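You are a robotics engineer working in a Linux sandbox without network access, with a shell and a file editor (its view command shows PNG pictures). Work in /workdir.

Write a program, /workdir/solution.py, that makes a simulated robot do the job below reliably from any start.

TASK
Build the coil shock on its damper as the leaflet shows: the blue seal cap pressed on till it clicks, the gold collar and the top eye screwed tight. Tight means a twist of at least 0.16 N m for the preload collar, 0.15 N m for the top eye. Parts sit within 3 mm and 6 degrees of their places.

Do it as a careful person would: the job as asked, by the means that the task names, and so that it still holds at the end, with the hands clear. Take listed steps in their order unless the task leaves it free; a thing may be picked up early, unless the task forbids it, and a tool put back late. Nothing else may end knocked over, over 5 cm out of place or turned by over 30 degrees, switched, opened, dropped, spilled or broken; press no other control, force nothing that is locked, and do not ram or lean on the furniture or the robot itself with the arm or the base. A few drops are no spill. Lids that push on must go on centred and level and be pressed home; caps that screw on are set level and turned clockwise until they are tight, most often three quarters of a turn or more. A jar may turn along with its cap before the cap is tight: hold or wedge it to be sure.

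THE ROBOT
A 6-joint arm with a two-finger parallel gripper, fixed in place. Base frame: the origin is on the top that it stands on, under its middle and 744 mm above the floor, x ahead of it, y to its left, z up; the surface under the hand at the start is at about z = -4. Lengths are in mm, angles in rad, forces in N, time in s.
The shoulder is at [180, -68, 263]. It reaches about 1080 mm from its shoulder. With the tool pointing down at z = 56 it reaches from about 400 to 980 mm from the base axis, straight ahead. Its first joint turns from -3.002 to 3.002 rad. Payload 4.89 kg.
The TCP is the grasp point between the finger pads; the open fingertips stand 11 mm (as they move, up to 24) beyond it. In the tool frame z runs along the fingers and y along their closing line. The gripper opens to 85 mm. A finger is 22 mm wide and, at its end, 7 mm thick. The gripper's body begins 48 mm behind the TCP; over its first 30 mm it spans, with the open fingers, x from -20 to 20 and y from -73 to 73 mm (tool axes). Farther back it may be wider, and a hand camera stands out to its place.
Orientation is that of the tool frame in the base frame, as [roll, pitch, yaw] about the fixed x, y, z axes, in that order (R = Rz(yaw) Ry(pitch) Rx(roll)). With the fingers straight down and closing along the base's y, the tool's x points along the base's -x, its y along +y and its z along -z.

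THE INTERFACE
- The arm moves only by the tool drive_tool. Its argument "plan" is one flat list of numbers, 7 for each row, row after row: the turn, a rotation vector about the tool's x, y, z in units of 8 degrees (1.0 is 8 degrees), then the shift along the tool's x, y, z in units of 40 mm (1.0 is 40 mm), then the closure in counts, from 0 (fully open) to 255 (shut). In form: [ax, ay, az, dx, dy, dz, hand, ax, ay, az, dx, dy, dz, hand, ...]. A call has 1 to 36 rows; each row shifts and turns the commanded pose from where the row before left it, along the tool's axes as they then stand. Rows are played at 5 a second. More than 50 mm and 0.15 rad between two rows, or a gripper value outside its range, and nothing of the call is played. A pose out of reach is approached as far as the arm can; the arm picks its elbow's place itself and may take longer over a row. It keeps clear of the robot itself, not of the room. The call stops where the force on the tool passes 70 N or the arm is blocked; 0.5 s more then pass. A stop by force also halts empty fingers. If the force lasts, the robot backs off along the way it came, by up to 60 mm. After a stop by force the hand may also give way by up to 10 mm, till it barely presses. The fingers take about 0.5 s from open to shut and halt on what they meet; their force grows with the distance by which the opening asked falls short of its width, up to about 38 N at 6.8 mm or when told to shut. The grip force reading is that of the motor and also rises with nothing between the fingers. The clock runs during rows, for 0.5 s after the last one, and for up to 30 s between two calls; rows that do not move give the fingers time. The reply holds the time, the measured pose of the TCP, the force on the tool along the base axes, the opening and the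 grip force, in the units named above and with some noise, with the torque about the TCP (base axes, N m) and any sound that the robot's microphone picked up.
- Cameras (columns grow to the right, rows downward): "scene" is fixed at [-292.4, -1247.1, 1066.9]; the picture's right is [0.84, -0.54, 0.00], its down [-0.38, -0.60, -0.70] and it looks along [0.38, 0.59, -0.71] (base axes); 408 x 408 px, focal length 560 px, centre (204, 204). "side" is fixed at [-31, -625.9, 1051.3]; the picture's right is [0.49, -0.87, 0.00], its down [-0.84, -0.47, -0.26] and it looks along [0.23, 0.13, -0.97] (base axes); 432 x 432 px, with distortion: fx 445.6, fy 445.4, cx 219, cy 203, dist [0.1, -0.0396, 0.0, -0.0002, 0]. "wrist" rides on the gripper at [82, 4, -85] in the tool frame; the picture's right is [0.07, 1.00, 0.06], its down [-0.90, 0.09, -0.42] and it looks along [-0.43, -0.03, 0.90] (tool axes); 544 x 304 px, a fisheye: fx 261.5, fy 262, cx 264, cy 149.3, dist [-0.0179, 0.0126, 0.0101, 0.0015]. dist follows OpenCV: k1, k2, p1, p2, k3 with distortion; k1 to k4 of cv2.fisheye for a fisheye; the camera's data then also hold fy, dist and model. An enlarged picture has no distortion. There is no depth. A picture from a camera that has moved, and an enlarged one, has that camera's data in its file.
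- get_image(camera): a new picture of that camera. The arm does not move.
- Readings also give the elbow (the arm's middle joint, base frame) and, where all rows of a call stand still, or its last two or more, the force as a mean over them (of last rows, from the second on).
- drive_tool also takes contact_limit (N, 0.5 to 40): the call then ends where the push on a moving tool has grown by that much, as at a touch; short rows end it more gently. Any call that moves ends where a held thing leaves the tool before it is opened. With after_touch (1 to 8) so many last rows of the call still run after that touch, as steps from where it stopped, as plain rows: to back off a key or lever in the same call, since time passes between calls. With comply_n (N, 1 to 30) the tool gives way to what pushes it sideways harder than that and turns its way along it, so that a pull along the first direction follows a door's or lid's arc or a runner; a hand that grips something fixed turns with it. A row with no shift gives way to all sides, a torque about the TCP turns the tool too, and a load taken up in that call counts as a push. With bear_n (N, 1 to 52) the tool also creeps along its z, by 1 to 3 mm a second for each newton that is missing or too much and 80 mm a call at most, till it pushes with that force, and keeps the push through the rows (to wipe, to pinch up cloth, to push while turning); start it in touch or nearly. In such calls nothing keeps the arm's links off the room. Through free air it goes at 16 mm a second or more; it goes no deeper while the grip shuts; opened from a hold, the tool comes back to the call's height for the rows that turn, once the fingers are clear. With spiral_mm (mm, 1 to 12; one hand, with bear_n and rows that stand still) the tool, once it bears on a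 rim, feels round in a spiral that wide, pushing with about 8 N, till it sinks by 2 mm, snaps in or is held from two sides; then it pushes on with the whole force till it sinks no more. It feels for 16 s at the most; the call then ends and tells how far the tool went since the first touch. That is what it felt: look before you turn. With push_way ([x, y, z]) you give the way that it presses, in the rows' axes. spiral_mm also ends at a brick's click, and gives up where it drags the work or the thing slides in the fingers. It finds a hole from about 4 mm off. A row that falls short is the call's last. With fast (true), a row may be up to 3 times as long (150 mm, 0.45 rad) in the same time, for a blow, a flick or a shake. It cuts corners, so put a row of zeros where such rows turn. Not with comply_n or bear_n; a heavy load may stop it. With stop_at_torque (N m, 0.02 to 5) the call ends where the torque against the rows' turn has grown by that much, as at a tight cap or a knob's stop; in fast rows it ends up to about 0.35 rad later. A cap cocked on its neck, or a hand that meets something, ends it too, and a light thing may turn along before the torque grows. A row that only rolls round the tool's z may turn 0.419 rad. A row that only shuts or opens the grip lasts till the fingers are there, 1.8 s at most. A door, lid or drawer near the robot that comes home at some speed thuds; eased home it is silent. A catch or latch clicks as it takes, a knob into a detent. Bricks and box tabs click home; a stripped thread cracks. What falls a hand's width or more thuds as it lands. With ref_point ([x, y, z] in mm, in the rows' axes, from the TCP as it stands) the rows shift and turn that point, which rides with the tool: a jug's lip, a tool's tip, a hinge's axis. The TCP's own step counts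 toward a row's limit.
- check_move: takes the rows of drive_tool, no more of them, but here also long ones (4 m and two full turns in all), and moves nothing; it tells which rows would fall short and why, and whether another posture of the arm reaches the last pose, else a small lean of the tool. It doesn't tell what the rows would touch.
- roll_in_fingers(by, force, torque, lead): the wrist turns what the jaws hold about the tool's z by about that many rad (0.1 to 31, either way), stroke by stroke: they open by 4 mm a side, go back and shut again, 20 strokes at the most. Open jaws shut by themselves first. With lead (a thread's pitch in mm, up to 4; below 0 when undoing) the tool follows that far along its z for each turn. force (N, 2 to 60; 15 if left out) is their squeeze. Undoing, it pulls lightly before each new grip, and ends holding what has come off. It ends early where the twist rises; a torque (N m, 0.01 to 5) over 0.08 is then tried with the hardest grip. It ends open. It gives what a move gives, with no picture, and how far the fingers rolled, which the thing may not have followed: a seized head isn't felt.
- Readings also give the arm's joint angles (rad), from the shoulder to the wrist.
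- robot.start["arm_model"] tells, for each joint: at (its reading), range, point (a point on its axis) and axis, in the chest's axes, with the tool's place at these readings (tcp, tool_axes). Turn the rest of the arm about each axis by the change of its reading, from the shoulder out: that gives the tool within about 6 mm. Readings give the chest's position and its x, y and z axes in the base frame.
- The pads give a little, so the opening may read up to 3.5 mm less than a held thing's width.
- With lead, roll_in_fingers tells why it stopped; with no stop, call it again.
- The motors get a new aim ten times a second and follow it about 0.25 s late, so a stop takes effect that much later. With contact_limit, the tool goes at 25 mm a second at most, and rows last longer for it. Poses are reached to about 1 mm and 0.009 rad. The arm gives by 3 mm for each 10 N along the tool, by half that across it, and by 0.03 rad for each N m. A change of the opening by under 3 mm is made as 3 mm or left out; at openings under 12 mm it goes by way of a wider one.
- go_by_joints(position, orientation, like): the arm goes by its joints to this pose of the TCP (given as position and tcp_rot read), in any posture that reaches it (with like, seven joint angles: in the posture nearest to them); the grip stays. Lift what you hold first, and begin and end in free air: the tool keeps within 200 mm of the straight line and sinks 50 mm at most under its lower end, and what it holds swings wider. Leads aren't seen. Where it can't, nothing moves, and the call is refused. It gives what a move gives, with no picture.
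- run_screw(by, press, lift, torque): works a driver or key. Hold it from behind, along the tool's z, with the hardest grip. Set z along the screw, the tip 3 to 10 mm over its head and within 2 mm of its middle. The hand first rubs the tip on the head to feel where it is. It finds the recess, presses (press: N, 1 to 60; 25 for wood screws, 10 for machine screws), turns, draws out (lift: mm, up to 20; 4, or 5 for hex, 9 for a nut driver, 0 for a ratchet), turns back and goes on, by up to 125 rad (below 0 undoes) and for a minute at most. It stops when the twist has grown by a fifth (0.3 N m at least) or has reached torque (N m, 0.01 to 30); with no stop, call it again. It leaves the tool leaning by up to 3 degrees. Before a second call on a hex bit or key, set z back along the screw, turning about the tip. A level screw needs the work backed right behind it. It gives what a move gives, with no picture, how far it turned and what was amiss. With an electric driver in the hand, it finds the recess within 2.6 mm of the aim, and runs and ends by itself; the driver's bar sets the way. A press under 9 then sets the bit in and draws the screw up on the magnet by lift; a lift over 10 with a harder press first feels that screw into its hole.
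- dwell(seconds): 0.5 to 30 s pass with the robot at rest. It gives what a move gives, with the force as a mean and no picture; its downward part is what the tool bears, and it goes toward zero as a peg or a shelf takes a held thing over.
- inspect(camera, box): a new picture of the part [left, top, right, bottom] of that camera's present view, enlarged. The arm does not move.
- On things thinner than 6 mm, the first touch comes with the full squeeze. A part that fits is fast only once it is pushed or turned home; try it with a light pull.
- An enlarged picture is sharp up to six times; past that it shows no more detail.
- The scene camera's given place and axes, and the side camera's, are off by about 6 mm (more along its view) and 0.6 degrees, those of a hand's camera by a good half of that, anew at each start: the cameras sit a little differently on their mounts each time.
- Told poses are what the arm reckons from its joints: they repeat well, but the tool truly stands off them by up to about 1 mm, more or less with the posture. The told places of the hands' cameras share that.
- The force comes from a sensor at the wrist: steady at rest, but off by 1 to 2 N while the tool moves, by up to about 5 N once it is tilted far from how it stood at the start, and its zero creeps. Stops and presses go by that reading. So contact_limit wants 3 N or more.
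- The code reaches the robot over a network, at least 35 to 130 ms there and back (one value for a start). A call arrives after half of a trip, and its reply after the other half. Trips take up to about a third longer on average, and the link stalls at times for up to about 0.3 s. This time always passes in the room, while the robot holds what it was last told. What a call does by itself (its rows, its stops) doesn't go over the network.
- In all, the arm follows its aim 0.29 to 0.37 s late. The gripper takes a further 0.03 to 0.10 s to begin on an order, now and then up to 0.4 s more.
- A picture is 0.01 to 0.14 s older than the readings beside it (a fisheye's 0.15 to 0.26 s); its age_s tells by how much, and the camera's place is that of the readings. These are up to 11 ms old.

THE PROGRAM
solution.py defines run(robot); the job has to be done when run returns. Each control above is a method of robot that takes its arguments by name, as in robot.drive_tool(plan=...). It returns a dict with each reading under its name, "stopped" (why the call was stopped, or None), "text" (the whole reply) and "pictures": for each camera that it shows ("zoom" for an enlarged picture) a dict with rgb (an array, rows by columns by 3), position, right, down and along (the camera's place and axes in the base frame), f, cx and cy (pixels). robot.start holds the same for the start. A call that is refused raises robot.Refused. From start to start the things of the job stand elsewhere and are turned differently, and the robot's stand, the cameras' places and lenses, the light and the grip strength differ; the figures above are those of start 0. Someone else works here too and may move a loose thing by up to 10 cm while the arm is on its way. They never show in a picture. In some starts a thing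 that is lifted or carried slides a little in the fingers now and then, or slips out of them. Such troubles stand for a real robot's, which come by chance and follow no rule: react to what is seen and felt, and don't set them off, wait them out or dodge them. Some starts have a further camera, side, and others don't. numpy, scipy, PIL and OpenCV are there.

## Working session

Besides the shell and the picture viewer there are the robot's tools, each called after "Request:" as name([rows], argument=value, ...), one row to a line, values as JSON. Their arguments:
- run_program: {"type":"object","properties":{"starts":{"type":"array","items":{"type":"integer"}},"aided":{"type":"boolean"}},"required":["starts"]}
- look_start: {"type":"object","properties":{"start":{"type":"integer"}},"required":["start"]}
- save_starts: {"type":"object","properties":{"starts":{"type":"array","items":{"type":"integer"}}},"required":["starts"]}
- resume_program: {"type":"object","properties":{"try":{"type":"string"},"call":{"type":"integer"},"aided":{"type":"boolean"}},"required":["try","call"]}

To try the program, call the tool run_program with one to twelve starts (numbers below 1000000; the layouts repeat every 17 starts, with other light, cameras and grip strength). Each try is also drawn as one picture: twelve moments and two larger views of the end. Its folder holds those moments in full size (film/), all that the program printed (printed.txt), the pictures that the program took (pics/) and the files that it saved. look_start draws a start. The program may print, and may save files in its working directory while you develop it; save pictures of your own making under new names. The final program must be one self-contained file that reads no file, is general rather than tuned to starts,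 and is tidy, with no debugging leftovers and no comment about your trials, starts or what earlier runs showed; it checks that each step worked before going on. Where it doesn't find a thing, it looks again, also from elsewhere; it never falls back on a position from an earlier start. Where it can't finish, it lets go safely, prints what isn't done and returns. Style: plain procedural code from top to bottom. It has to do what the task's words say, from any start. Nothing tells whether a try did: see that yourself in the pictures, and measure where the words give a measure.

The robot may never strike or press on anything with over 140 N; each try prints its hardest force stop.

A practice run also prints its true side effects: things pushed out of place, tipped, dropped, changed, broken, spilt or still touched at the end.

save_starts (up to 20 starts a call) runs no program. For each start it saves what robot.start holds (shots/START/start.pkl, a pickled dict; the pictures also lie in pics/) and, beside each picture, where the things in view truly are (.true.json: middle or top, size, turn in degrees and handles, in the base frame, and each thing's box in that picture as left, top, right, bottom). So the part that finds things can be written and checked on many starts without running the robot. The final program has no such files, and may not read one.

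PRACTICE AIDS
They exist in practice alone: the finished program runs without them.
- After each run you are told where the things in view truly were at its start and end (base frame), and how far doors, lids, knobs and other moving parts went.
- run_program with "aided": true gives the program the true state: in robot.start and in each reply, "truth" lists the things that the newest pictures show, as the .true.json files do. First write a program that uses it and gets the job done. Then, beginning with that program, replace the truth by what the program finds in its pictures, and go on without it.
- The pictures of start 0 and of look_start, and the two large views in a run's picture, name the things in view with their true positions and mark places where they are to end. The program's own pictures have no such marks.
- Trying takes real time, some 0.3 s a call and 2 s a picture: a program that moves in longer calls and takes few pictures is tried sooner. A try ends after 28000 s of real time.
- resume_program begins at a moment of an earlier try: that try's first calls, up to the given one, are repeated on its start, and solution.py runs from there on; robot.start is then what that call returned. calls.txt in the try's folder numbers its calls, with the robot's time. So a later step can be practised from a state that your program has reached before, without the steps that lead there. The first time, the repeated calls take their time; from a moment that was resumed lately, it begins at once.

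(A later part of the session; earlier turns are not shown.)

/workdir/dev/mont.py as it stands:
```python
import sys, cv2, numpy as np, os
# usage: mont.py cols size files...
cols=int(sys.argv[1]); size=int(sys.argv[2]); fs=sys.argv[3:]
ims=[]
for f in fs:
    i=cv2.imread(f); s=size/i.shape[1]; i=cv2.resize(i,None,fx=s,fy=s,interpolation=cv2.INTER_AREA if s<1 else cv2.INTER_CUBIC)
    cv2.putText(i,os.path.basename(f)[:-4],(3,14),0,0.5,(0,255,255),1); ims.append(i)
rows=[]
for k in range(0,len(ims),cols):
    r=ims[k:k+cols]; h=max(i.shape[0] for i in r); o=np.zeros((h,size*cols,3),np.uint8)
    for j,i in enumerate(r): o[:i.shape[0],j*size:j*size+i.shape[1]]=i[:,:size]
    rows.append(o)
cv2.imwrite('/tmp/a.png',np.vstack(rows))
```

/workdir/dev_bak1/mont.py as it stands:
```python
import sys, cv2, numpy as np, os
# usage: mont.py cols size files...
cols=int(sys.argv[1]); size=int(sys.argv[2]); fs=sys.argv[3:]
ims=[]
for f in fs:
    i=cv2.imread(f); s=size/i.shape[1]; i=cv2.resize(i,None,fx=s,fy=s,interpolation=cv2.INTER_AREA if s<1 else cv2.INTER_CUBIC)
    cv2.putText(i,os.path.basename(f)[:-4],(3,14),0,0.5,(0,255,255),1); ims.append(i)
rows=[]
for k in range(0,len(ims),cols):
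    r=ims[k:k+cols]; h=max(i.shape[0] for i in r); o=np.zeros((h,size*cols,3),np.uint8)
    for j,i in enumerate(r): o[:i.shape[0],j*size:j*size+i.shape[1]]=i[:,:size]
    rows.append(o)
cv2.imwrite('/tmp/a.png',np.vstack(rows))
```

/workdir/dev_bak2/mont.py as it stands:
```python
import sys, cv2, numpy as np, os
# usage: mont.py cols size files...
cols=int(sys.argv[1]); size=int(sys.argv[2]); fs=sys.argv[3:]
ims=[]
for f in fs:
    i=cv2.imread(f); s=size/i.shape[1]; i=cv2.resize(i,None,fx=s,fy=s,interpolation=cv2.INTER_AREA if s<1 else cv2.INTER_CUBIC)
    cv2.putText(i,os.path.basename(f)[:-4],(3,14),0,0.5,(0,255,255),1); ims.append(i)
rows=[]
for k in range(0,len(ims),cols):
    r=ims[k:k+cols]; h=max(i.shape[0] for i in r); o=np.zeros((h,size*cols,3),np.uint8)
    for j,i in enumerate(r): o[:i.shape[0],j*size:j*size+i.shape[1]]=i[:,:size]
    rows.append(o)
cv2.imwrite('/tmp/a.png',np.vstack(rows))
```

```bash
cd /workdir && for f in runs/026*/log.txt runs/03[23]*/log.txt; do n=$(grep -n "INSTALL 10" $f | cut -d: -f1); [ -n "$n" ] && echo "$(echo $f | cut -c6-16) $(sed -n "$n,\$p" $f | grep "} pick_up\|} sight_held\|landed" | sed 's/.*} pick_up -> </P/;s/.*} sight_held -> </S/;s/ score.*//;s/>.head.*//;s/.*landed/L/;s/ F .*//;s/\[ */[/g;s/  */ /g;s/ ax\[\([0-9.]*\),.*/ \1/' | tr '\n' ' ' | cut -c1-200)"; done; python3 dev/mont.py 4 300 runs/033_start44/f13[3-6].jpg  runs/033_start44/f137.jpg runs/033_start44/f140.jpg runs/033_start44/f15[45].jpg
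```

```text
026_start35 P[5.5 -0. 20.2] 0.87 S[4.8 0. 19.7] 0.87 L -0.4 
026_start36 P[5.7 0. 20.7] 0.87 S[5.1 0. 20.3] 0.87 L 6.2 S[5.1 0.1 20.3] 0.86 L 3.0 S[5.2 0.2 20.4] 0.81 L 2.1 
032_start34 P[5.9 0. 19.5] 0.87 S[5.7 0.2 19.4] 0.87 L -0.0 
032_start38 P[0.5 0. 20.3] 0.98 S[0.1 0. 20. ] 0.98 L -0.4 
032_start40 P[4.7 -0. 20.3] 0.98 P[5.5 0. 20.7] 0.99 P[5. 0. 21.6] 0.98 P[5.2 -0. 19.6] 0.98 P[2.6 0. 20.8] 1.0 S[2.5 -0. 20.6] 1.0 L 3.0 S[2.5 0. 20.7] 1.0 L -0.3 
032_start42 P[5.9 -0. 20.2] 0.87 S[6.1 0.3 20.3] 0.87 L 0.6 
032_start43 P[4.6 0. 21.6] 0.94 S[5.4 -0.2 22.1] 0.94 L -0.9 
032_start45 
032_start49 P[-0.1 -0. 17.2] 0.87 S[-1. -0. 16.5] 0.79 L 3.1 
032_start50 P[3.9 -0. 20.2] 0.94 S[3.2 0.2 19.6] 0.94 L 2.7 S[3.2 0.2 19.7] 0.96 L 0.5 
033_start37  1082 #730 } pick_up -> None head 53 lean 42 gap 85.1  1082 #730 } pick_up -> None head 53 lean 42 gap 85.1  1086 #734 } pick_up -> None head 53 lean 42 gap 85.1  1086 #734 } pick_up -> None head 53 l
033_start39 P[7.3 -0. 20.7] 0.87 S[6.5 -0.1 20.2] 0.87 L 1.6 
033_start40 P[6.6 0. 22.1] 0.99 S[6. -0.1 21.6] 0.99 L -0.3 
033_start44 P[6.6 0. 19.8] 0.87 S[5.5 0.1 19. ] 0.87 L 3.9 S[5.3 0.1 18.9] 0.9 L 2.7 S[5. 0.1 18.6] 0.92 L 2.9 S[5. 0. 18.6] 0.94 L 4.0 P[6.8 -0. 20.2] 0.87 S[6.3 -0.1 19.8] 0.87 L 0.3 
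033_start45  1176 #782 } pick_up -> None head -26 lean 42 gap 84.6 P[-9.1 -0. 22.1] 0.45 
033_start46 P[5.1 0. 20.6] 0.94 S[4.6 -0. 20.3] 0.94 L 0.6 
033_start47 P[6.4 -0. 21.1] 0.87 S[5.7 -0.2 20.7] 0.87 L -0.4 
033_start48  976 #691 } pick_up -> None head -1 lean -0 gap 85.0 P[0.3 -0. 22.5] 0.91 P[3.7 0. 20.2] 0.94 S[3.9 0. 20.3] 0.95 L 4.2 S[3.9 -0.2 20.3] 0.95 L 2.8 
033_start52 P[6.5 -0. 21.1] 0.87 S[6.5 0.1 21.1] 0.87 L -0.2 
033_start53 P[6.8 -0. 20.1] 0.87 S[6.3 -0.1 19.7] 0.86 L 1.6 
033_start58 P[6.6 0. 20. ] 0.87 S[6. 0.2 19.6] 0.87 L -0.0 
033_start66 P[-0.7 0. 17. ] 0.87 S[-0.7 0.2 17. ] 0.87 L 0.9 
```

View /tmp/a.png

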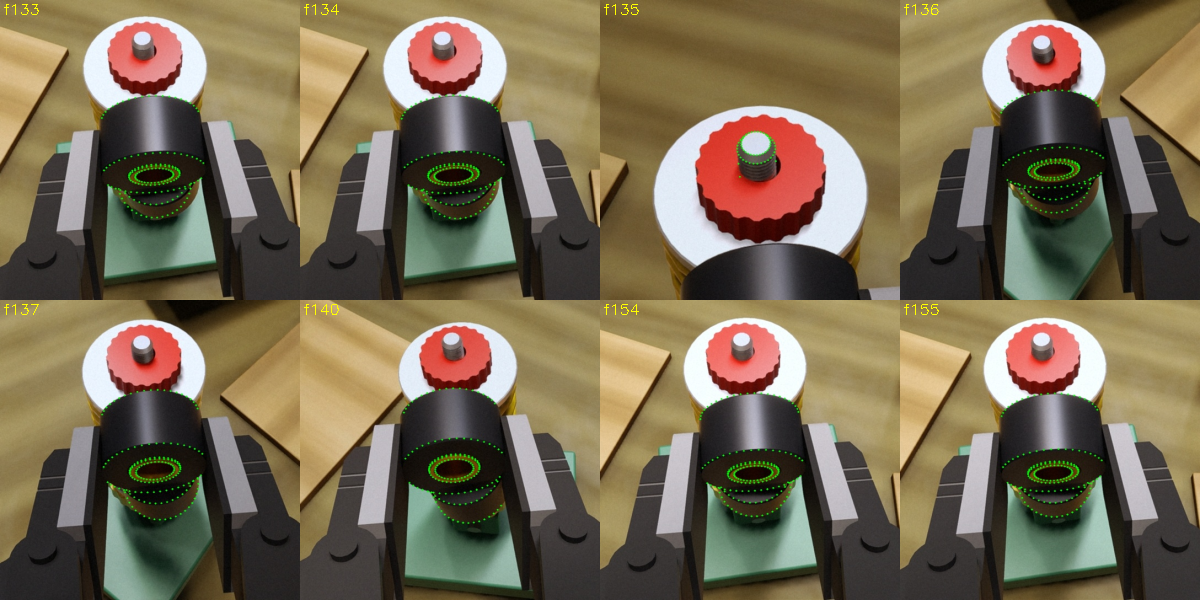

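```bash
cd /workdir; wc -l dev/p*.py; cat dev/p0_head.py dev/p1_arm.py
```

```text
  127 dev/p0_head.py
  271 dev/p1_arm.py
   95 dev/p2_cam.py
  167 dev/p3_fit.py
  110 dev/p4_survey.py
  214 dev/p5_measure.py
  122 dev/p5_z_search.py
  228 dev/p6_pick.py
  323 dev/p7_build.py
 1657 total
"""Builds the coil shock on its damper, part by part, in the leaflet's order.

Lengths are in mm, angles in rad, forces in N. Sizes of the work are nominal
and are multiplied by the scale that is measured on the damper.
"""
from itertools import product
from types import SimpleNamespace

import cv2
import numpy as np
from scipy.ndimage import uniform_filter1d
from scipy.spatial.transform import Rotation

UP = np.array([0.0, 0.0, 1.0])
FLIP = np.diag([1.0, -1.0, -1.0])
DEG = np.pi / 180
ROD_TOP, HEAD_TOP, BOARD, EYE_WIDTH = 185.0, 109.5, 9.0, 14.9
OPEN_BY, HOVER = 13.0, 50.0
LEAFLET_WIDTH, WALL_BEHIND = 420.0, 210.0
PLATE_LOW, PLATE_HIGH = np.array([-125, -240, -1000]), np.array([155, 120, 100])
MAST = [-82, -178, 45, 1000]
AREAS = [((-330, -120, 120, 330), (-120, 110)), ((440, 220, 0, -220, -440), (-260, -20, 200))]
SOFT, ON_DAMPER = ["unseen", "stand", "clutter", "pegs"], ["stack", "rod"]


class Stuck(Exception):
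    """A step that cannot be done as things stand."""


# ---------------------------------------------------------------- geometry

def unit(v):
    return v / np.linalg.norm(v, axis=-1, keepdims=True)


def wrap(angle):
    return (angle + np.pi) % (2 * np.pi) - np.pi


def turn(rotvec):
    return Rotation.from_rotvec(rotvec).as_matrix()


def level(heading):
    return np.array([np.cos(heading), np.sin(heading), 0.0])


def hand_axes(heading, lean):
    """Tool axes with the fingers leaning from straight down toward the heading, camera on top."""
    x = np.cos(lean) * level(heading) + np.sin(lean) * UP
    z = np.sin(lean) * level(heading) - np.cos(lean) * UP
    return np.stack([x, np.cross(z, x), z], 1)


# ---------------------------------------------------------------- the work

def lathe(*tubes):
    """A shape of tubes round its z axis, each as (bore radius, lower radius, upper radius, from z, to z)."""
    return SimpleNamespace(pieces=[(tubes, np.zeros(3), np.eye(3))] if tubes else [], coil=None, lines=[])


def coil_shape():
    shape = lathe()
    shape.coil = (20.85, 2.8, [-3.5, -2.66, 2.66, 3.5], [-37.5, -33.0, 33.0, 37.5])
    return shape


def eye_shape():
    shape = lathe((4.4, 10.2, 10.2, -23.1, -12.3))
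    shape.pieces.append(([(5.95, 12.25, 12.25, -7.1, 7.1), (4.5, 5.95, 5.95, -7.45, 7.45)],
                         np.zeros(3), turn([0, np.pi / 2, 0])))
    return shape


def describe(name, colour, shape, radius, ends, hold, leans, rest, ledges, reversible=False):
    """ends: lowest and highest z. hold: radius and z at which the pads take it. leans: the hand's leans
    against its axis in degrees, best first. rest: height of its origin on the finished shock.
    ledges: heights on the damper at which its lower end may catch. proud: how far above its rest it
    sits till it is screwed or pressed home. squeeze: by how much the fingers are shut past its width."""
    return SimpleNamespace(name=name, colour=colour, shape=shape, radius=radius, ends=ends, hold=hold,
                           leans=np.array(leans) * DEG, rest=rest, ledges=ledges, reversible=reversible,
                           size=np.hypot(radius, ends[0]), proud=0.0, pitch=0.0, squeeze=9.0)


# Ranges of hue in degrees, saturation and brightness.
STEEL, BLACK = [(-60, 300), (0, 0.3), (0.2, 1)], [(-60, 300), (0, 1), (0, 0.27)]
RED, ORANGE = [(-25, 15), (0.35, 1), (0.12, 1)], [(8, 32), (0.65, 1), (0.25, 1)]
YELLOW, BLUE = [(30, 65), (0.5, 1), (0.25, 1)], [(195, 260), (0.2, 1), (0.1, 1)]
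GREEN = [(70, 195), (0.1, 1), (0.1, 1)]

DEEP, SHALLOW = (54, 47, 40, 34), (22, 12, 32, 54, 44, 0)
PARTS = [
    describe("preload collar", YELLOW, lathe((15.04, 24.45, 24.45, -5.4, 5.4)),
             24.7, (-5.4, 5.4), (24.5, 0), (58, 63), 72.7, [102], True),
    describe("thrust washer", STEEL, lathe((14.27, 23.6, 23.6, -1, 1)),
             23.8, (-1, 1), (23, 0), DEEP, 79.1, [102], True),
    describe("spring seat", STEEL, lathe((14.3, 23.75, 23.75, -4.4, -1.5), (14.3, 17, 17, -1.5, 4.4)),
             23.8, (-4.4, 4.4), (16.5, 1.7), DEEP, 84.5, [102]),
    describe("seal cap", BLUE, lathe((11.1, 13.7, 13.7, -4.95, 1.5), (5.4, 13.7, 13.7, 1.5, 4.95)),
             13.9, (-4.95, 4.95), (13.4, 0.5), DEEP, 108.3, [185, 157]),
    describe("bump washer", STEEL, lathe((5.6, 12.15, 12.15, -1, 1)),
             12.4, (-1, 1), (12, 0), DEEP, 114.3, [185, 163.6], True),
    describe("bump stop", ORANGE,
             lathe((5.26, 12.6, 12.8, -8.9, -3.5), (5.26, 12.8, 11, -3.5, 1), (5.26, 11.55, 10.45, 1, 8.9)),
             13, (-8.9, 8.9), (12.5, 0), DEEP, 124.3, [185, 163.6]),
    describe("dust sleeve", BLACK, lathe((14.7, 16.9, 16.9, -30.7, 30.7)),
             17, (-30.7, 30.7), (16.5, 15), SHALLOW, 119.3, [132, 113.5], True),
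    describe("coil spring", YELLOW, coil_shape(),
             24, (-40.4, 40.4), (23.5, 20), SHALLOW, 123.3, [150], True),
    describe("spring retainer", STEEL, lathe((13, 17, 17, -4.4, 0.8), (4.48, 23.6, 23.6, 0.8, 4.4)),
             23.8, (-4.4, 4.4), (23, 2.6), SHALLOW, 163.3, [185]),
    describe("rebound ring", RED, lathe((4.28, 13.66, 13.66, -4.4, 4.4)),
             13.9, (-4.4, 4.4), (13.6, 0.5), SHALLOW, 172.3, [185], True),
    describe("top eye", BLACK, eye_shape(),
             12.4, (-23.1, 12.3), (12.3, 0), (60, 70, 50, 80, 90, 100), 199.8, []),
]
COLLAR, THRUST_WASHER, SEAT, CAP, BUMP_WASHER, BUMP_STOP, SLEEVE, SPRING, RETAINER, RING, EYE = PARTS
# tight is the twist in N m that a part has to withstand: what is asked for, and a margin for the sensor.
COLLAR.proud, COLLAR.pitch, COLLAR.tight = 7.8, 1.5, 0.31
EYE.proud, EYE.pitch, EYE.tight = 5.0, 1.25, 0.24
CAP.proud, BUMP_STOP.squeeze = 3.0, 3.5

TIP_TUBES = [(0, 3.95, 3.02, 183.3, ROD_TOP), (0, 3.95, 3.95, 163.6, 183.3)]
ROD_TIP = lathe(*TIP_TUBES)
DAMPER = lathe(*TIP_TUBES, (0, 4.95, 4.95, HEAD_TOP, 163.6), (0, 10.95, 9.85, 107.8, HEAD_TOP),
               (0, 10.95, 10.95, 103.6, 107.8), (0, 13.9, 12.55, 101.4, 103.6), (0, 13.9, 13.9, 74, 101.4))


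# ---------------------------------------------------------------- the arm and the room it needs

def read_arm(start):
    """Link lengths and offsets of the arm, from its model."""
    model = start["arm_model"]
    at = np.array(model["point"]) + start["chest position"]
    axis = np.array(model["axis"])
    tcp = np.array(model["tcp"]) + start["chest position"]
    side = (at - at[0]) @ axis[1]
    flat = at - np.outer(side, axis[1])
    return SimpleNamespace(
        base=at[0], side=side[5], elbow_side=side[3],
        upper=np.linalg.norm(flat[3] - flat[1]), fore=np.linalg.norm(flat[4] - flat[3]),
        wrist=(at[5] - at[6]) @ axis[5], tool=(tcp - at[5]) @ axis[6])


def inward(job, point):
    """Heading from a point toward the arm's base."""
    way = job.arm.base - point
    return np.arctan2(way[1], way[0])


def arm_balls(arm, p, R):
    """Balls (x, y, z, radius) that cover the links at a tool pose; None if it is out of reach."""
    centre = p - arm.tool * R[:, 2]
    out = centre - arm.base
    if np.hypot(*out[:2]) < arm.side + 60:
        return None
    swing = np.arctan2(out[1], out[0]) - np.arcsin(arm.side / np.hypot(*out[:2]))
    hinge = level(swing + np.pi / 2)
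    across = np.cross(hinge, R[:, 2])
    if np.linalg.norm(across) < 0.25 or unit(across) @ R[:, 0] < np.cos(2.95):
        return None
    knuckle = centre + arm.wrist * unit(across)
    span = knuckle - arm.side * hinge - arm.base
    reach = np.linalg.norm(span)
    if not 140 < reach < arm.upper + arm.fore - 12:
        return None
    bend = np.arccos((arm.upper ** 2 + reach ** 2 - arm.fore ** 2) / (2 * arm.upper * reach))
    elbow = arm.base + turn(-bend * hinge) @ span * arm.upper / reach + arm.elbow_side * hinge
    end = arm.base + span + arm.elbow_side * hinge
    links = [(elbow, end, 56, 10), (end - 10 * hinge, knuckle, 72, 5), (knuckle, centre, 56, 3),
             (centre - 15 * R[:, 2], p - 140 * R[:, 2], 48, 4)]
    return np.vstack([np.linspace([*a, r], [*b, r], n) for a, b, r, n in links])


def tip_reach(gap):
    """How far the fingertips stand beyond the TCP: the fingers swing on links."""
    return np.sqrt(57.0 ** 2 - (gap / 2 - 5.5) ** 2) - 32.7


def hand_balls(job, gap):
    """Balls (x, y, z, radius) in the tool frame that cover fingers, body and camera."""
    tip, half = tip_reach(gap), gap / 2
    balls = [[0, 0, z, 40] for z in (-95, -120)]
    for s in (-1, 1):
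        balls += [[x, s * (half + y * (7 + back / 5)), tip - back, 0]
                  for x in (-11, -4, 4, 11) for y in (0, 1) for back in (0, 7, 15, 25, 37)]
        for x in (-8, 8):
            balls += list(np.linspace([x, s * (half + 10), tip - 50, 11], [x, s * (54 + gap / 12), -68, 13], 3))
        balls += [[0, s * 18, -68, 22], [0, s * 45, -90, 20]]
    camera = job.mount["position"] - 14 * job.mount["along"]
    return np.vstack([balls, [*camera, 24], np.linspace([*camera, 14], [35, 0, -125, 14], 4)])


def from_plate(points):
    """Distances of points from the plate that carries the arm and its camera mast."""
    return np.linalg.norm(points - np.clip(points, PLATE_LOW, PLATE_HIGH), axis=-1)


def distances(job, balls, skip=()):
    """Least distance of the balls from each post (x, y, radius, top), the arm's plate, and the leaflet or wall."""
    x, y, z, radius = balls.T
    posts = np.array([MAST] + [post for name, group in job.posts.items() if name not in skip for post in group])
    aside, above = np.hypot(x - posts[:, :1], y - posts[:, 1:2]) - posts[:, 2:3], z - posts[:, 3:]
    apart = list(np.hypot(np.maximum(aside, 0), np.maximum(above, 0)) + np.minimum(np.maximum(aside, above), 0))
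    apart.append(from_plate(balls[:, :3]) - 10)
    if job.leaflet:
        foot, back = job.leaflet
        ahead, height = (foot - balls[:, :2]) @ back, z - job.table
        beside = np.abs((foot - balls[:, :2]) @ [-back[1], back[0]]) - LEAFLET_WIDTH / 2
        sheet = np.maximum.reduce([0.87 * ahead + 0.5 * height, beside, height - 275])
        apart.append(np.minimum(sheet, ahead + WALL_BEHIND) - 12)
    return (np.array(apart) - radius).min(1)


def clearance(job, balls, skip=()):
    return distances(job, balls, skip).min()


def rooms(job, p, R, gap, skip=()):
    """Distance of the arm, the hand and its load at a pose from each obstacle and from the table."""
    links = arm_balls(job.arm, p, R)
    if links is None:
        return np.array([-np.inf])
    hand = np.vstack([hand_balls(job, gap), *job.load])
    hand[:, :3] = p + hand[:, :3] @ R.T
    balls = np.vstack([links + [0, 0, 0, job.berth], hand])
    bulky = balls[:len(balls) - len(job.load)]
    bulky = bulky[bulky[:, 3] > 0]
    return np.append(distances(job, balls, skip), (bulky[:, 2] - bulky[:, 3]).min() - job.table - 12)


def room(job, p, R, gap, skip=()):
    """Clearance at a pose; below zero where the arm cannot stand."""
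    return rooms(job, p, R, gap, skip).min()


# ---------------------------------------------------------------- moving

def note(job, reply):
    job.reply = reply
    job.p = np.array(reply["position"], float)
    job.R = Rotation.from_euler("xyz", reply["tcp_rot"]).as_matrix()
    job.gap = reply["finger_gap"]
    job.clicked |= any(sound in str(reply.get("heard")) for sound in ("snap", "click"))
    return reply


def hand_heading(job):
    return np.arctan2(job.R[0, 1], -job.R[1, 1])


def below_hand(job):
    return job.p * [1, 1, 0] + (job.table + 10) * UP


def plan_through(job, poses):
    """The flat list of rows that leads from the present pose through the poses."""
    plan, p0, R0 = [], job.p, job.R
    for p, R in poses:
        plan += [*Rotation.from_matrix(R0.T @ R).as_rotvec() / (8 * DEG), *(p - p0) @ R0 / 40, job.closure]
        p0, R0 = p, R
    return [float(v) for v in plan]


def play(job, poses, **options):
    """Drives through the poses; true if the tool was not stopped on the way."""
    for i in range(0, len(poses), 36):
        reply = note(job, job.robot.drive_tool(plan=plan_through(job, poses[i:i + 36]), **options))
        if job.load and "left the tool" in str(reply["stopped"]):
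            name = PARTS[len(job.done)].name
            job.load, job.places[name] = [], below_hand(job)
            raise Stuck(f"the {name} left the fingers")
        if "blocked" in str(reply["stopped"]):
            job.berth = min(job.berth + 12, 36)
        if reply["stopped"] or "out of reach" in reply["text"]:
            return False
    return True


def line(p0, p1, R, step):
    count = max(1, int(np.ceil(np.linalg.norm(p1 - p0) / step)))
    return [(p, R) for p in np.linspace(p0, p1, count + 1)[1:]]


def to_polar(job, p, R):
    """Bearing and distance from the base, height, and heading, roll and lean against that bearing."""
    out = p - job.arm.base
    bearing = np.arctan2(out[1], out[0])
    heading, roll, lean = Rotation.from_matrix(R @ FLIP).as_euler("ZXY")
    return np.array([bearing, np.hypot(*out[:2]), p[2], wrap(heading - bearing - np.pi), roll, -lean])


def from_polar(job, polar):
    bearing, distance, z, heading, roll, lean = polar
    p = job.arm.base * [1, 1, 0] + distance * level(bearing) + z * UP
    R = Rotation.from_euler("ZXY", [heading + bearing + np.pi, roll, -lean]).as_matrix()
    return p, R @ FLIP


def sweep(job, stations):
    """Poses, one row apart, through stations in polar form."""
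    poses = []
    for a, b in zip(stations, stations[1:]):
        d = b - a
        length = np.linalg.norm([d[0] * max(a[1], b[1]), d[1], d[2]])
        angle = np.linalg.norm([d[0] + d[3], d[4], d[5]])
        count = int(np.ceil(max(length / 35, angle / 0.115) - 0.01))
        poses += [from_polar(job, polar) for polar in np.linspace(a, b, count + 1)[1:]]
    return poses


def shortfall(job, poses):
    """What the robot says keeps it from following the poses; empty if nothing does."""
    picks = np.unique(np.linspace(0, len(poses) - 1, 36).round().astype(int))
    try:
        return job.robot.check_move(plan=plan_through(job, [poses[i] for i in picks])).get("would fall short", "")
    except job.robot.Refused as refusal:
        return str(refusal)


def find_route(job, p, R, then=()):
    """A free way to a pose, from which the poses `then` are in reach too; None if there is none."""
    a, b = to_polar(job, job.p, job.R), to_polar(job, p, R)
    here, there = rooms(job, job.p, job.R, job.gap), rooms(job, p, R, job.gap)
    unchecked = 0 if np.isfinite(here).all() else 2
    need = np.minimum(15, np.minimum(there, 2 if unchecked else here) - 2)
    routes = [[a, b]]
    for height in job.table + np.array([130, 240, 330]):
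        over = [np.r_[s[:2], max(s[2], height), s[3:]] for s in (a, b)]
        routes += [[a, *over, b], [a, np.r_[b[0], a[1:]], over[1], b], [a, over[0], np.r_[a[0], over[1][1:]], over[1], b]]
    for lift, height in ((60, 250), (120, 260), (0, 260), (120, 340), (220, 340)):
        top = job.table + height
        over = [np.r_[s[:2], max(s[2], min(s[2] + lift, top)), s[3:]] for s in (a, b)]
        hubs = [np.r_[s[0], 580, top, s[3], 0, np.clip(s[5], 0, 0.35)] for s in (a, b)]
        routes += [[a, over[0], *hubs, over[1], b], [a, over[0], hubs[1], over[1], b]]
    for stations in routes:
        poses = sweep(job, stations) or [(p, R)]
        if all((rooms(job, *pose, job.gap) >= need).all() for pose in poses[unchecked:]):
            trouble = shortfall(job, poses + list(then))
            if not trouble:
                return poses
            if "no clear posture" in trouble:
                break
    return None


def go_to(job, p, R, then=(), skip=()):
    """Travels to a pose that is clear of all but the posts in `skip`; false, with nothing moved, if it cannot."""
    route = room(job, p, R, job.gap, skip) > 0 and find_route(job, p, R, then)
    if route and not play(job, route + route[-1:]):
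        raise Stuck("the arm was stopped on its way")
    return bool(route)


def set_gap(job, gap):
    job.closure = float(np.clip(255 - 3.0 * gap, 0, 255))
    play(job, [(job.p, job.R)] * 2)


def shift(job, by, step=20, **options):
    """Moves the tool straight by a vector; true if it went all the way."""
    return play(job, line(job.p, job.p + by, job.R, step), **options)


def rise(job, height):
    """Goes straight up till the tool is at least a height above the table."""
    if job.p[2] < job.table + height:
        shift(job, (job.table + height - job.p[2]) * UP, 30)


def open_wide(job):
    """Opens the fingers fully, above the tallest of the loose parts."""
    if job.gap < 83:
        rise(job, 130)
        set_gap(job, 85)


def trim(job, point, target, R):
    """Brings a point of the tool frame onto a target by short steps, as the joints stick a little."""
    for attempt in range(6):
        miss = target - job.p - job.R @ point
        twist = Rotation.from_matrix(R @ job.R.T).as_rotvec()
        if np.hypot(*miss[:2]) < 0.25 + 0.05 * attempt and abs(miss[2]) < 0.8 and np.linalg.norm(twist) < 0.012:
            return
        gain = 1.0 if np.linalg.norm(miss) > 1.5 else 0.6
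        twist *= np.linalg.norm(twist) > 0.008
        count = int(max(np.linalg.norm(miss) / 20, np.linalg.norm(twist) / 0.1)) + 1
        axes = [turn(twist * k / count) @ job.R for k in range(1, count + 1)]
        poses = [(target - miss + gain * miss * (k + 1) / count - A @ point, A) for k, A in enumerate(axes)]
        if not play(job, poses + poses[-1:]):
            raise Stuck("the hand was stopped while lining up")


def feel(job):
    """Mean force and torque on the tool at rest."""
    reply = note(job, job.robot.dwell(seconds=0.5))
    return np.array(reply["force"]), np.array(reply["torque"])
```

```bash
cd /workdir; cat dev/p6_pick.py
```

```text
# ---------------------------------------------------------------- picking up

def pad_point(down, gap, depth):
    """The point midway across the pads, in the tool frame, that is `depth` above their lowest corner."""
    lean = np.arctan2(abs(down[0]), down[2]) + 1e-6
    sin, cos = np.sin(lean), np.cos(lean)
    ahead = (min(depth * cos / sin, (22 - depth * sin) / cos) - min(depth * sin / cos, 14)) / 2
    x = -11 + depth * sin + ahead * cos
    return np.array([x if down[0] <= 0 else -x, 0, tip_reach(gap) - depth * cos + ahead * sin])


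def grip_pose(job, part, found, spin, lean):
    """Tool pose and width for taking a loose part, with the hand spun and leaned against its axis."""
    R = found.axes @ hand_axes(spin, lean)
    width = 2 * job.scale * part.hold[0]
    target = found.centre + job.scale * part.hold[1] * found.axes[:, 2]
    if abs(found.axes[2, 2]) > 0.7:
        down = -np.sign(found.axes[2, 2]) * found.axes[:, 2]
        under = -1.5 if part is SEAT else part.ends[0]
        free = job.scale * (part.hold[1] - under)
        if part is not SEAT:
            free = max(free, target[2] - job.table - BOARD - 2 - width * abs(R[2, 1]) / 2)
    else:
        down = -UP
        free = job.scale * part.radius
        if part is EYE and abs(np.sin(spin)) < 0.5:
            free = job.scale * 7.1
        elif part is EYE:
            width = job.scale * EYE_WIDTH
    free -= (OPEN_BY / 2 + 7) * abs(R[2, 1]) / (np.hypot(*R[:2, 1]) + 1e-6)
    depth = np.clip(free - 0.8, 1.8, 4.0 if part.ends[1] < 2 else 6.0 if part.ends[1] < 6 else 11.0)
    return target - R @ pad_point(down @ R, width, depth), R, width


def lowest_fingertip(p, R, gap):
    return min((p + R @ [x, y, tip_reach(gap)])[2] for x in (-11, 11) for y in (-gap / 2 - 7, gap / 2 + 7))


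def along_pads(R):
    """The steepest way up that runs along the faces of the pads."""
    return unit(UP - R[2, 1] * R[:, 1])


def working_leans(part, found):
    """Leans against a loose part's axis with which the hand can both take it and put it on the damper."""
    return part.leans if found.axes[2, 2] > 0.7 or part is EYE else np.array([57, 65, 50, 75, 85]) * DEG


def grip_choices(job, part, found, leans, skip):
    """Ways to take a loose part that leave room for the hand, best first, as (its axes, spin, lean)."""
    choices = []
    for axes in [found.axes] + [found.axes @ FLIP] * bool(part.reversible and found.axes[2, 2] <= 0.7):
        seen = SimpleNamespace(centre=found.centre, axes=axes)
        spins = np.arange(4) * np.pi / 2 if part is EYE else np.arctan2(axes[2, 1], axes[2, 0]) + np.arange(24) * np.pi / 12
        for (rank, lean), spin in product(enumerate(leans), spins):
            p, R, width = grip_pose(job, part, seen, spin, lean)
            if R[2, 2] > -0.3 or abs(R[2, 1]) > 0.72 or lowest_fingertip(p, R, width) < job.table - 2.5:
                continue
            space = min(room(job, p + lift * along_pads(R), R, gap, [part.name, *skip])
                        for lift, gap in ((0, width), (0, width + OPEN_BY), (HOVER, width + OPEN_BY)))
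            if space > 1.5:
                cost = 0.6 * rank + 12 / min(space, 15) + 0.4 * abs(to_polar(job, p, R)[3]) + 12 * abs(R[2, 1])
                choices.append((cost + sum(3 * (R[:, 1] @ way) ** 4 for way in job.missed), axes, spin, lean))
    return [choice[1:] for choice in sorted(choices, key=lambda choice: choice[0])]


def hover(job, part, found, leans):
    """Brings the hand over a loose part, wide open if there is room; gives the choice of grip, or None if there is none."""
    for skip in ([part.name], [part.name, *SOFT]):
        for axes, spin, lean in grip_choices(job, part, found, leans, skip):
            p, R, width = grip_pose(job, part, SimpleNamespace(centre=found.centre, axes=axes), spin, lean)
            over = p + HOVER * along_pads(R)
            roomy = all(room(job, over, R, gap, skip) > 6 for gap in np.linspace(85, width + OPEN_BY, 4))
            gap = 85 if roomy else width + OPEN_BY
            if abs(gap - job.gap) > 3:
                set_gap(job, gap)
            if go_to(job, over, R, [(p - 3 * UP, R)], skip):
                return axes, spin, lean
    return None


def lower_end(job, part, held):
    return held.centre + job.scale * part.ends[0] * held.axes[:, 2]


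def set_load(job, part, held):
    points = held.centre + job.scale * np.outer(np.linspace(*part.ends, 3), held.axes[:, 2])
    job.load = [[*point, job.scale * part.radius] for point in points]


def weigh(job):
    """Lifts by two short steps; gives the mean downward pull on the tool."""
    pull = 0.0
    for step in (3.5, 2):
        shift(job, step * UP, 2)
        pull -= feel(job)[0][2] / 2
    return pull


def rock_loose(job, part, held):
    """Levers a held part off its peg by rocking it over each side of its foot, and leaves it just above the peg."""
    p, R = job.taken_at
    play(job, line(job.p, p + UP, R, 1.5))
    for side in (1, -1):
        pivot = job.p + job.R @ (lower_end(job, part, held) + [0, side * 0.75 * job.scale * part.radius, 0])
        rolls = [turn(side * a * DEG * np.cross(UP, R[:, 1])) for a in np.linspace(1.5, 10.5, 7)]
        play(job, [(pivot + roll @ (job.p - pivot), roll @ job.R) for roll in rolls])
    play(job, line(job.p, p + 4 * UP, R, 1))


def pick_up(job, part, seen, leans):
    """Takes a loose part; gives its centre and axes in the tool frame, or None if there is no room for the hand."""
    choice = hover(job, part, seen, leans)
    if not choice:
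        return None
    axes, spin, lean = choice
    pic = picture(job, seen.centre, job.scale * part.size + 10)
    near = locate([pic], part.shape, [(seen.centre, axes)], job.scale, 5, [2, 2, 2, 0, 0, 0, 0])
    if near.score < 0.3 or np.linalg.norm(near.centre - seen.centre) > 8:
        job.missed.append(job.R[:, 1])
        raise Stuck(f"the {part.name} is not where it was")
    sway = 0.05 if axes[2, 2] < 0.999 else 0
    both = fit([seen.picture, pic], part.shape, near.centre, axes, job.scale, [2, 2, 2, sway, sway, sway, 0])
    found = fit([pic], part.shape, both.centre, both.axes, job.scale, [2, 2, 0, 0, 0, 0, 0], blur=6)
    p, R, width = grip_pose(job, part, found, spin, lean)

    away = along_pads(R)
    job.missed.append(R[:, 1])
    set_gap(job, width + OPEN_BY)
    trim(job, np.zeros(3), p + HOVER * away, R)
    if not shift(job, (6 - HOVER) * away, 5, contact_limit=6):
        raise Stuck(f"the fingers met something above the {part.name}")
    empty = -feel(job)[0][2] / 2
    trim(job, np.zeros(3), p + 4 * away, R)
    empty -= feel(job)[0][2] / 2
    if not any(shift(job, (p - job.p) @ away * away, 1, contact_limit=4) or job.p[2] < p[2] + 2 for _ in range(2)):
        raise Stuck(f"the fingers met something beside the {part.name}")
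    set_gap(job, width - part.squeeze)
    if not width - 6 < job.gap < width + 3:
        raise Stuck(f"the fingers missed the {part.name}")
    job.missed.pop()

    held = SimpleNamespace(centre=(found.centre - job.p) @ job.R * [1, 0, 1], axes=job.R.T @ found.axes)
    job.taken_at = job.p, job.R
    set_load(job, part, held)
    if part.ends[1] < 6 and found.centre[2] + job.scale * part.ends[0] > job.table + BOARD + 2.5:
        if weigh(job) - empty > 2.1:
            rock_loose(job, part, held)
            job.load = []
            raise Stuck(f"the {part.name} sat fast on its peg")
        job.posts["pegs"].append([*found.centre[:2], 0.8 * job.scale * part.radius, found.centre[2] + 2])
    del job.posts[part.name]
    shift(job, HOVER * UP, 10)
    return held


def set_down(job, poses):
    """Lowers the held part to the first of the tool poses that can be reached, and lets it go there."""
    for p, R in poses:
        if go_to(job, p + HOVER * UP, R, [(p, R)], job.posts):
            if shift(job, (15 - HOVER) * UP, 4, contact_limit=5):
                shift(job, -14 * UP, 1, contact_limit=4)
            job.load = []
            set_gap(job, job.gap + OPEN_BY)
            return shift(job, HOVER * along_pads(R))
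    raise Stuck("there is no way to set the part down")


def open_places(job, part):
    """Places on the table round the damper where a part has room to lie, the roomiest first."""
    places = [job.damper + reach * level(a * DEG) for reach in (150, 210) for a in range(0, 360, 20)]
    spaces = [min(clearance(job, np.array([[*place, 0]])), 90) for place in places]
    return [places[i] for i in np.argsort(spaces, kind="stable")[::-1] if spaces[i] > job.scale * part.size + 15]


def move_clear(job, part, seen):
    """Takes a hemmed-in part from above and sets it down in the open, turned so that the hand can take it as it must."""
    held = pick_up(job, part, seen, np.arccos(np.clip(seen.axes[2, 2], -1, 1)) + np.array([0, 15, -15, 30, -30, 45]) * DEG)
    if not held:
        raise Stuck(f"there is no room to take the {part.name}")

    def poses():
        for place, angle in product(open_places(job, part), (0, 60, -60, 120, -120, 180)):
            R = turn(angle * DEG * UP) @ job.taken_at[1]
            lying = SimpleNamespace(centre=place + depth_below(job, part, R @ held.axes) * UP, axes=R @ held.axes)
            p = lying.centre - R @ held.centre
            if room(job, p, R, job.gap + OPEN_BY) > 2 and grip_choices(job, part, lying, working_leans(part, lying)[:3], []):
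                yield p, R

    set_down(job, poses())


def upside_down(part):
    """The description of a part as it is when it lies on its top."""
    tubes = [(bore, high, low, -z1, -z0) for bore, low, high, z0, z1 in part.shape.pieces[0][0]]
    _, radius, _, z0, z1 = max(tubes, key=lambda tube: tube[1])
    return SimpleNamespace(**{**vars(part), "shape": lathe(*tubes), "hold": (radius - 0.4, (z0 + z1) / 2),
                              "leans": np.array([-42, -36, -30]) * DEG})


def turn_over(job, part, held):
    """Stands a part that was taken with the hand leaning back on its rim with the hand leaning ahead, so that it tips."""
    taken = job.taken_at[0] + job.taken_at[1] @ held.centre
    places = [taken + job.scale * part.ends[0] * UP] + open_places(job, part)
    poses = []
    for place, lean, heading in product(places, (78, 72, 66), sorted(range(-150, 151, 30), key=abs)):
        R = hand_axes(inward(job, place) + heading * DEG, lean * DEG)
        poses.append((place + depth_below(job, part, R @ held.axes) * UP - R @ held.centre, R))
    set_down(job, (pose for pose in poses if room(job, *pose, job.gap + OPEN_BY, ["pegs"]) > 2))


def fetch(job, part):
    """Takes a loose part so that it can go onto the damper; first turns it over or moves it clear where it needs that."""
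    for _ in range(5):
        open_wide(job)
        seen, lying = find_part(job, part), part
        if seen.axes[2, 2] < -0.7 and part is not EYE:
            seen.axes, lying = seen.axes @ FLIP, upside_down(part)
        held = pick_up(job, lying, seen, working_leans(lying, seen))
        if held and lying is part:
            return held
        if held:
            turn_over(job, lying, held)
        else:
            move_clear(job, lying, seen)
        job.places[part.name] = below_hand(job)
    raise Stuck(f"the {part.name} does not lie so that it can be taken")
```

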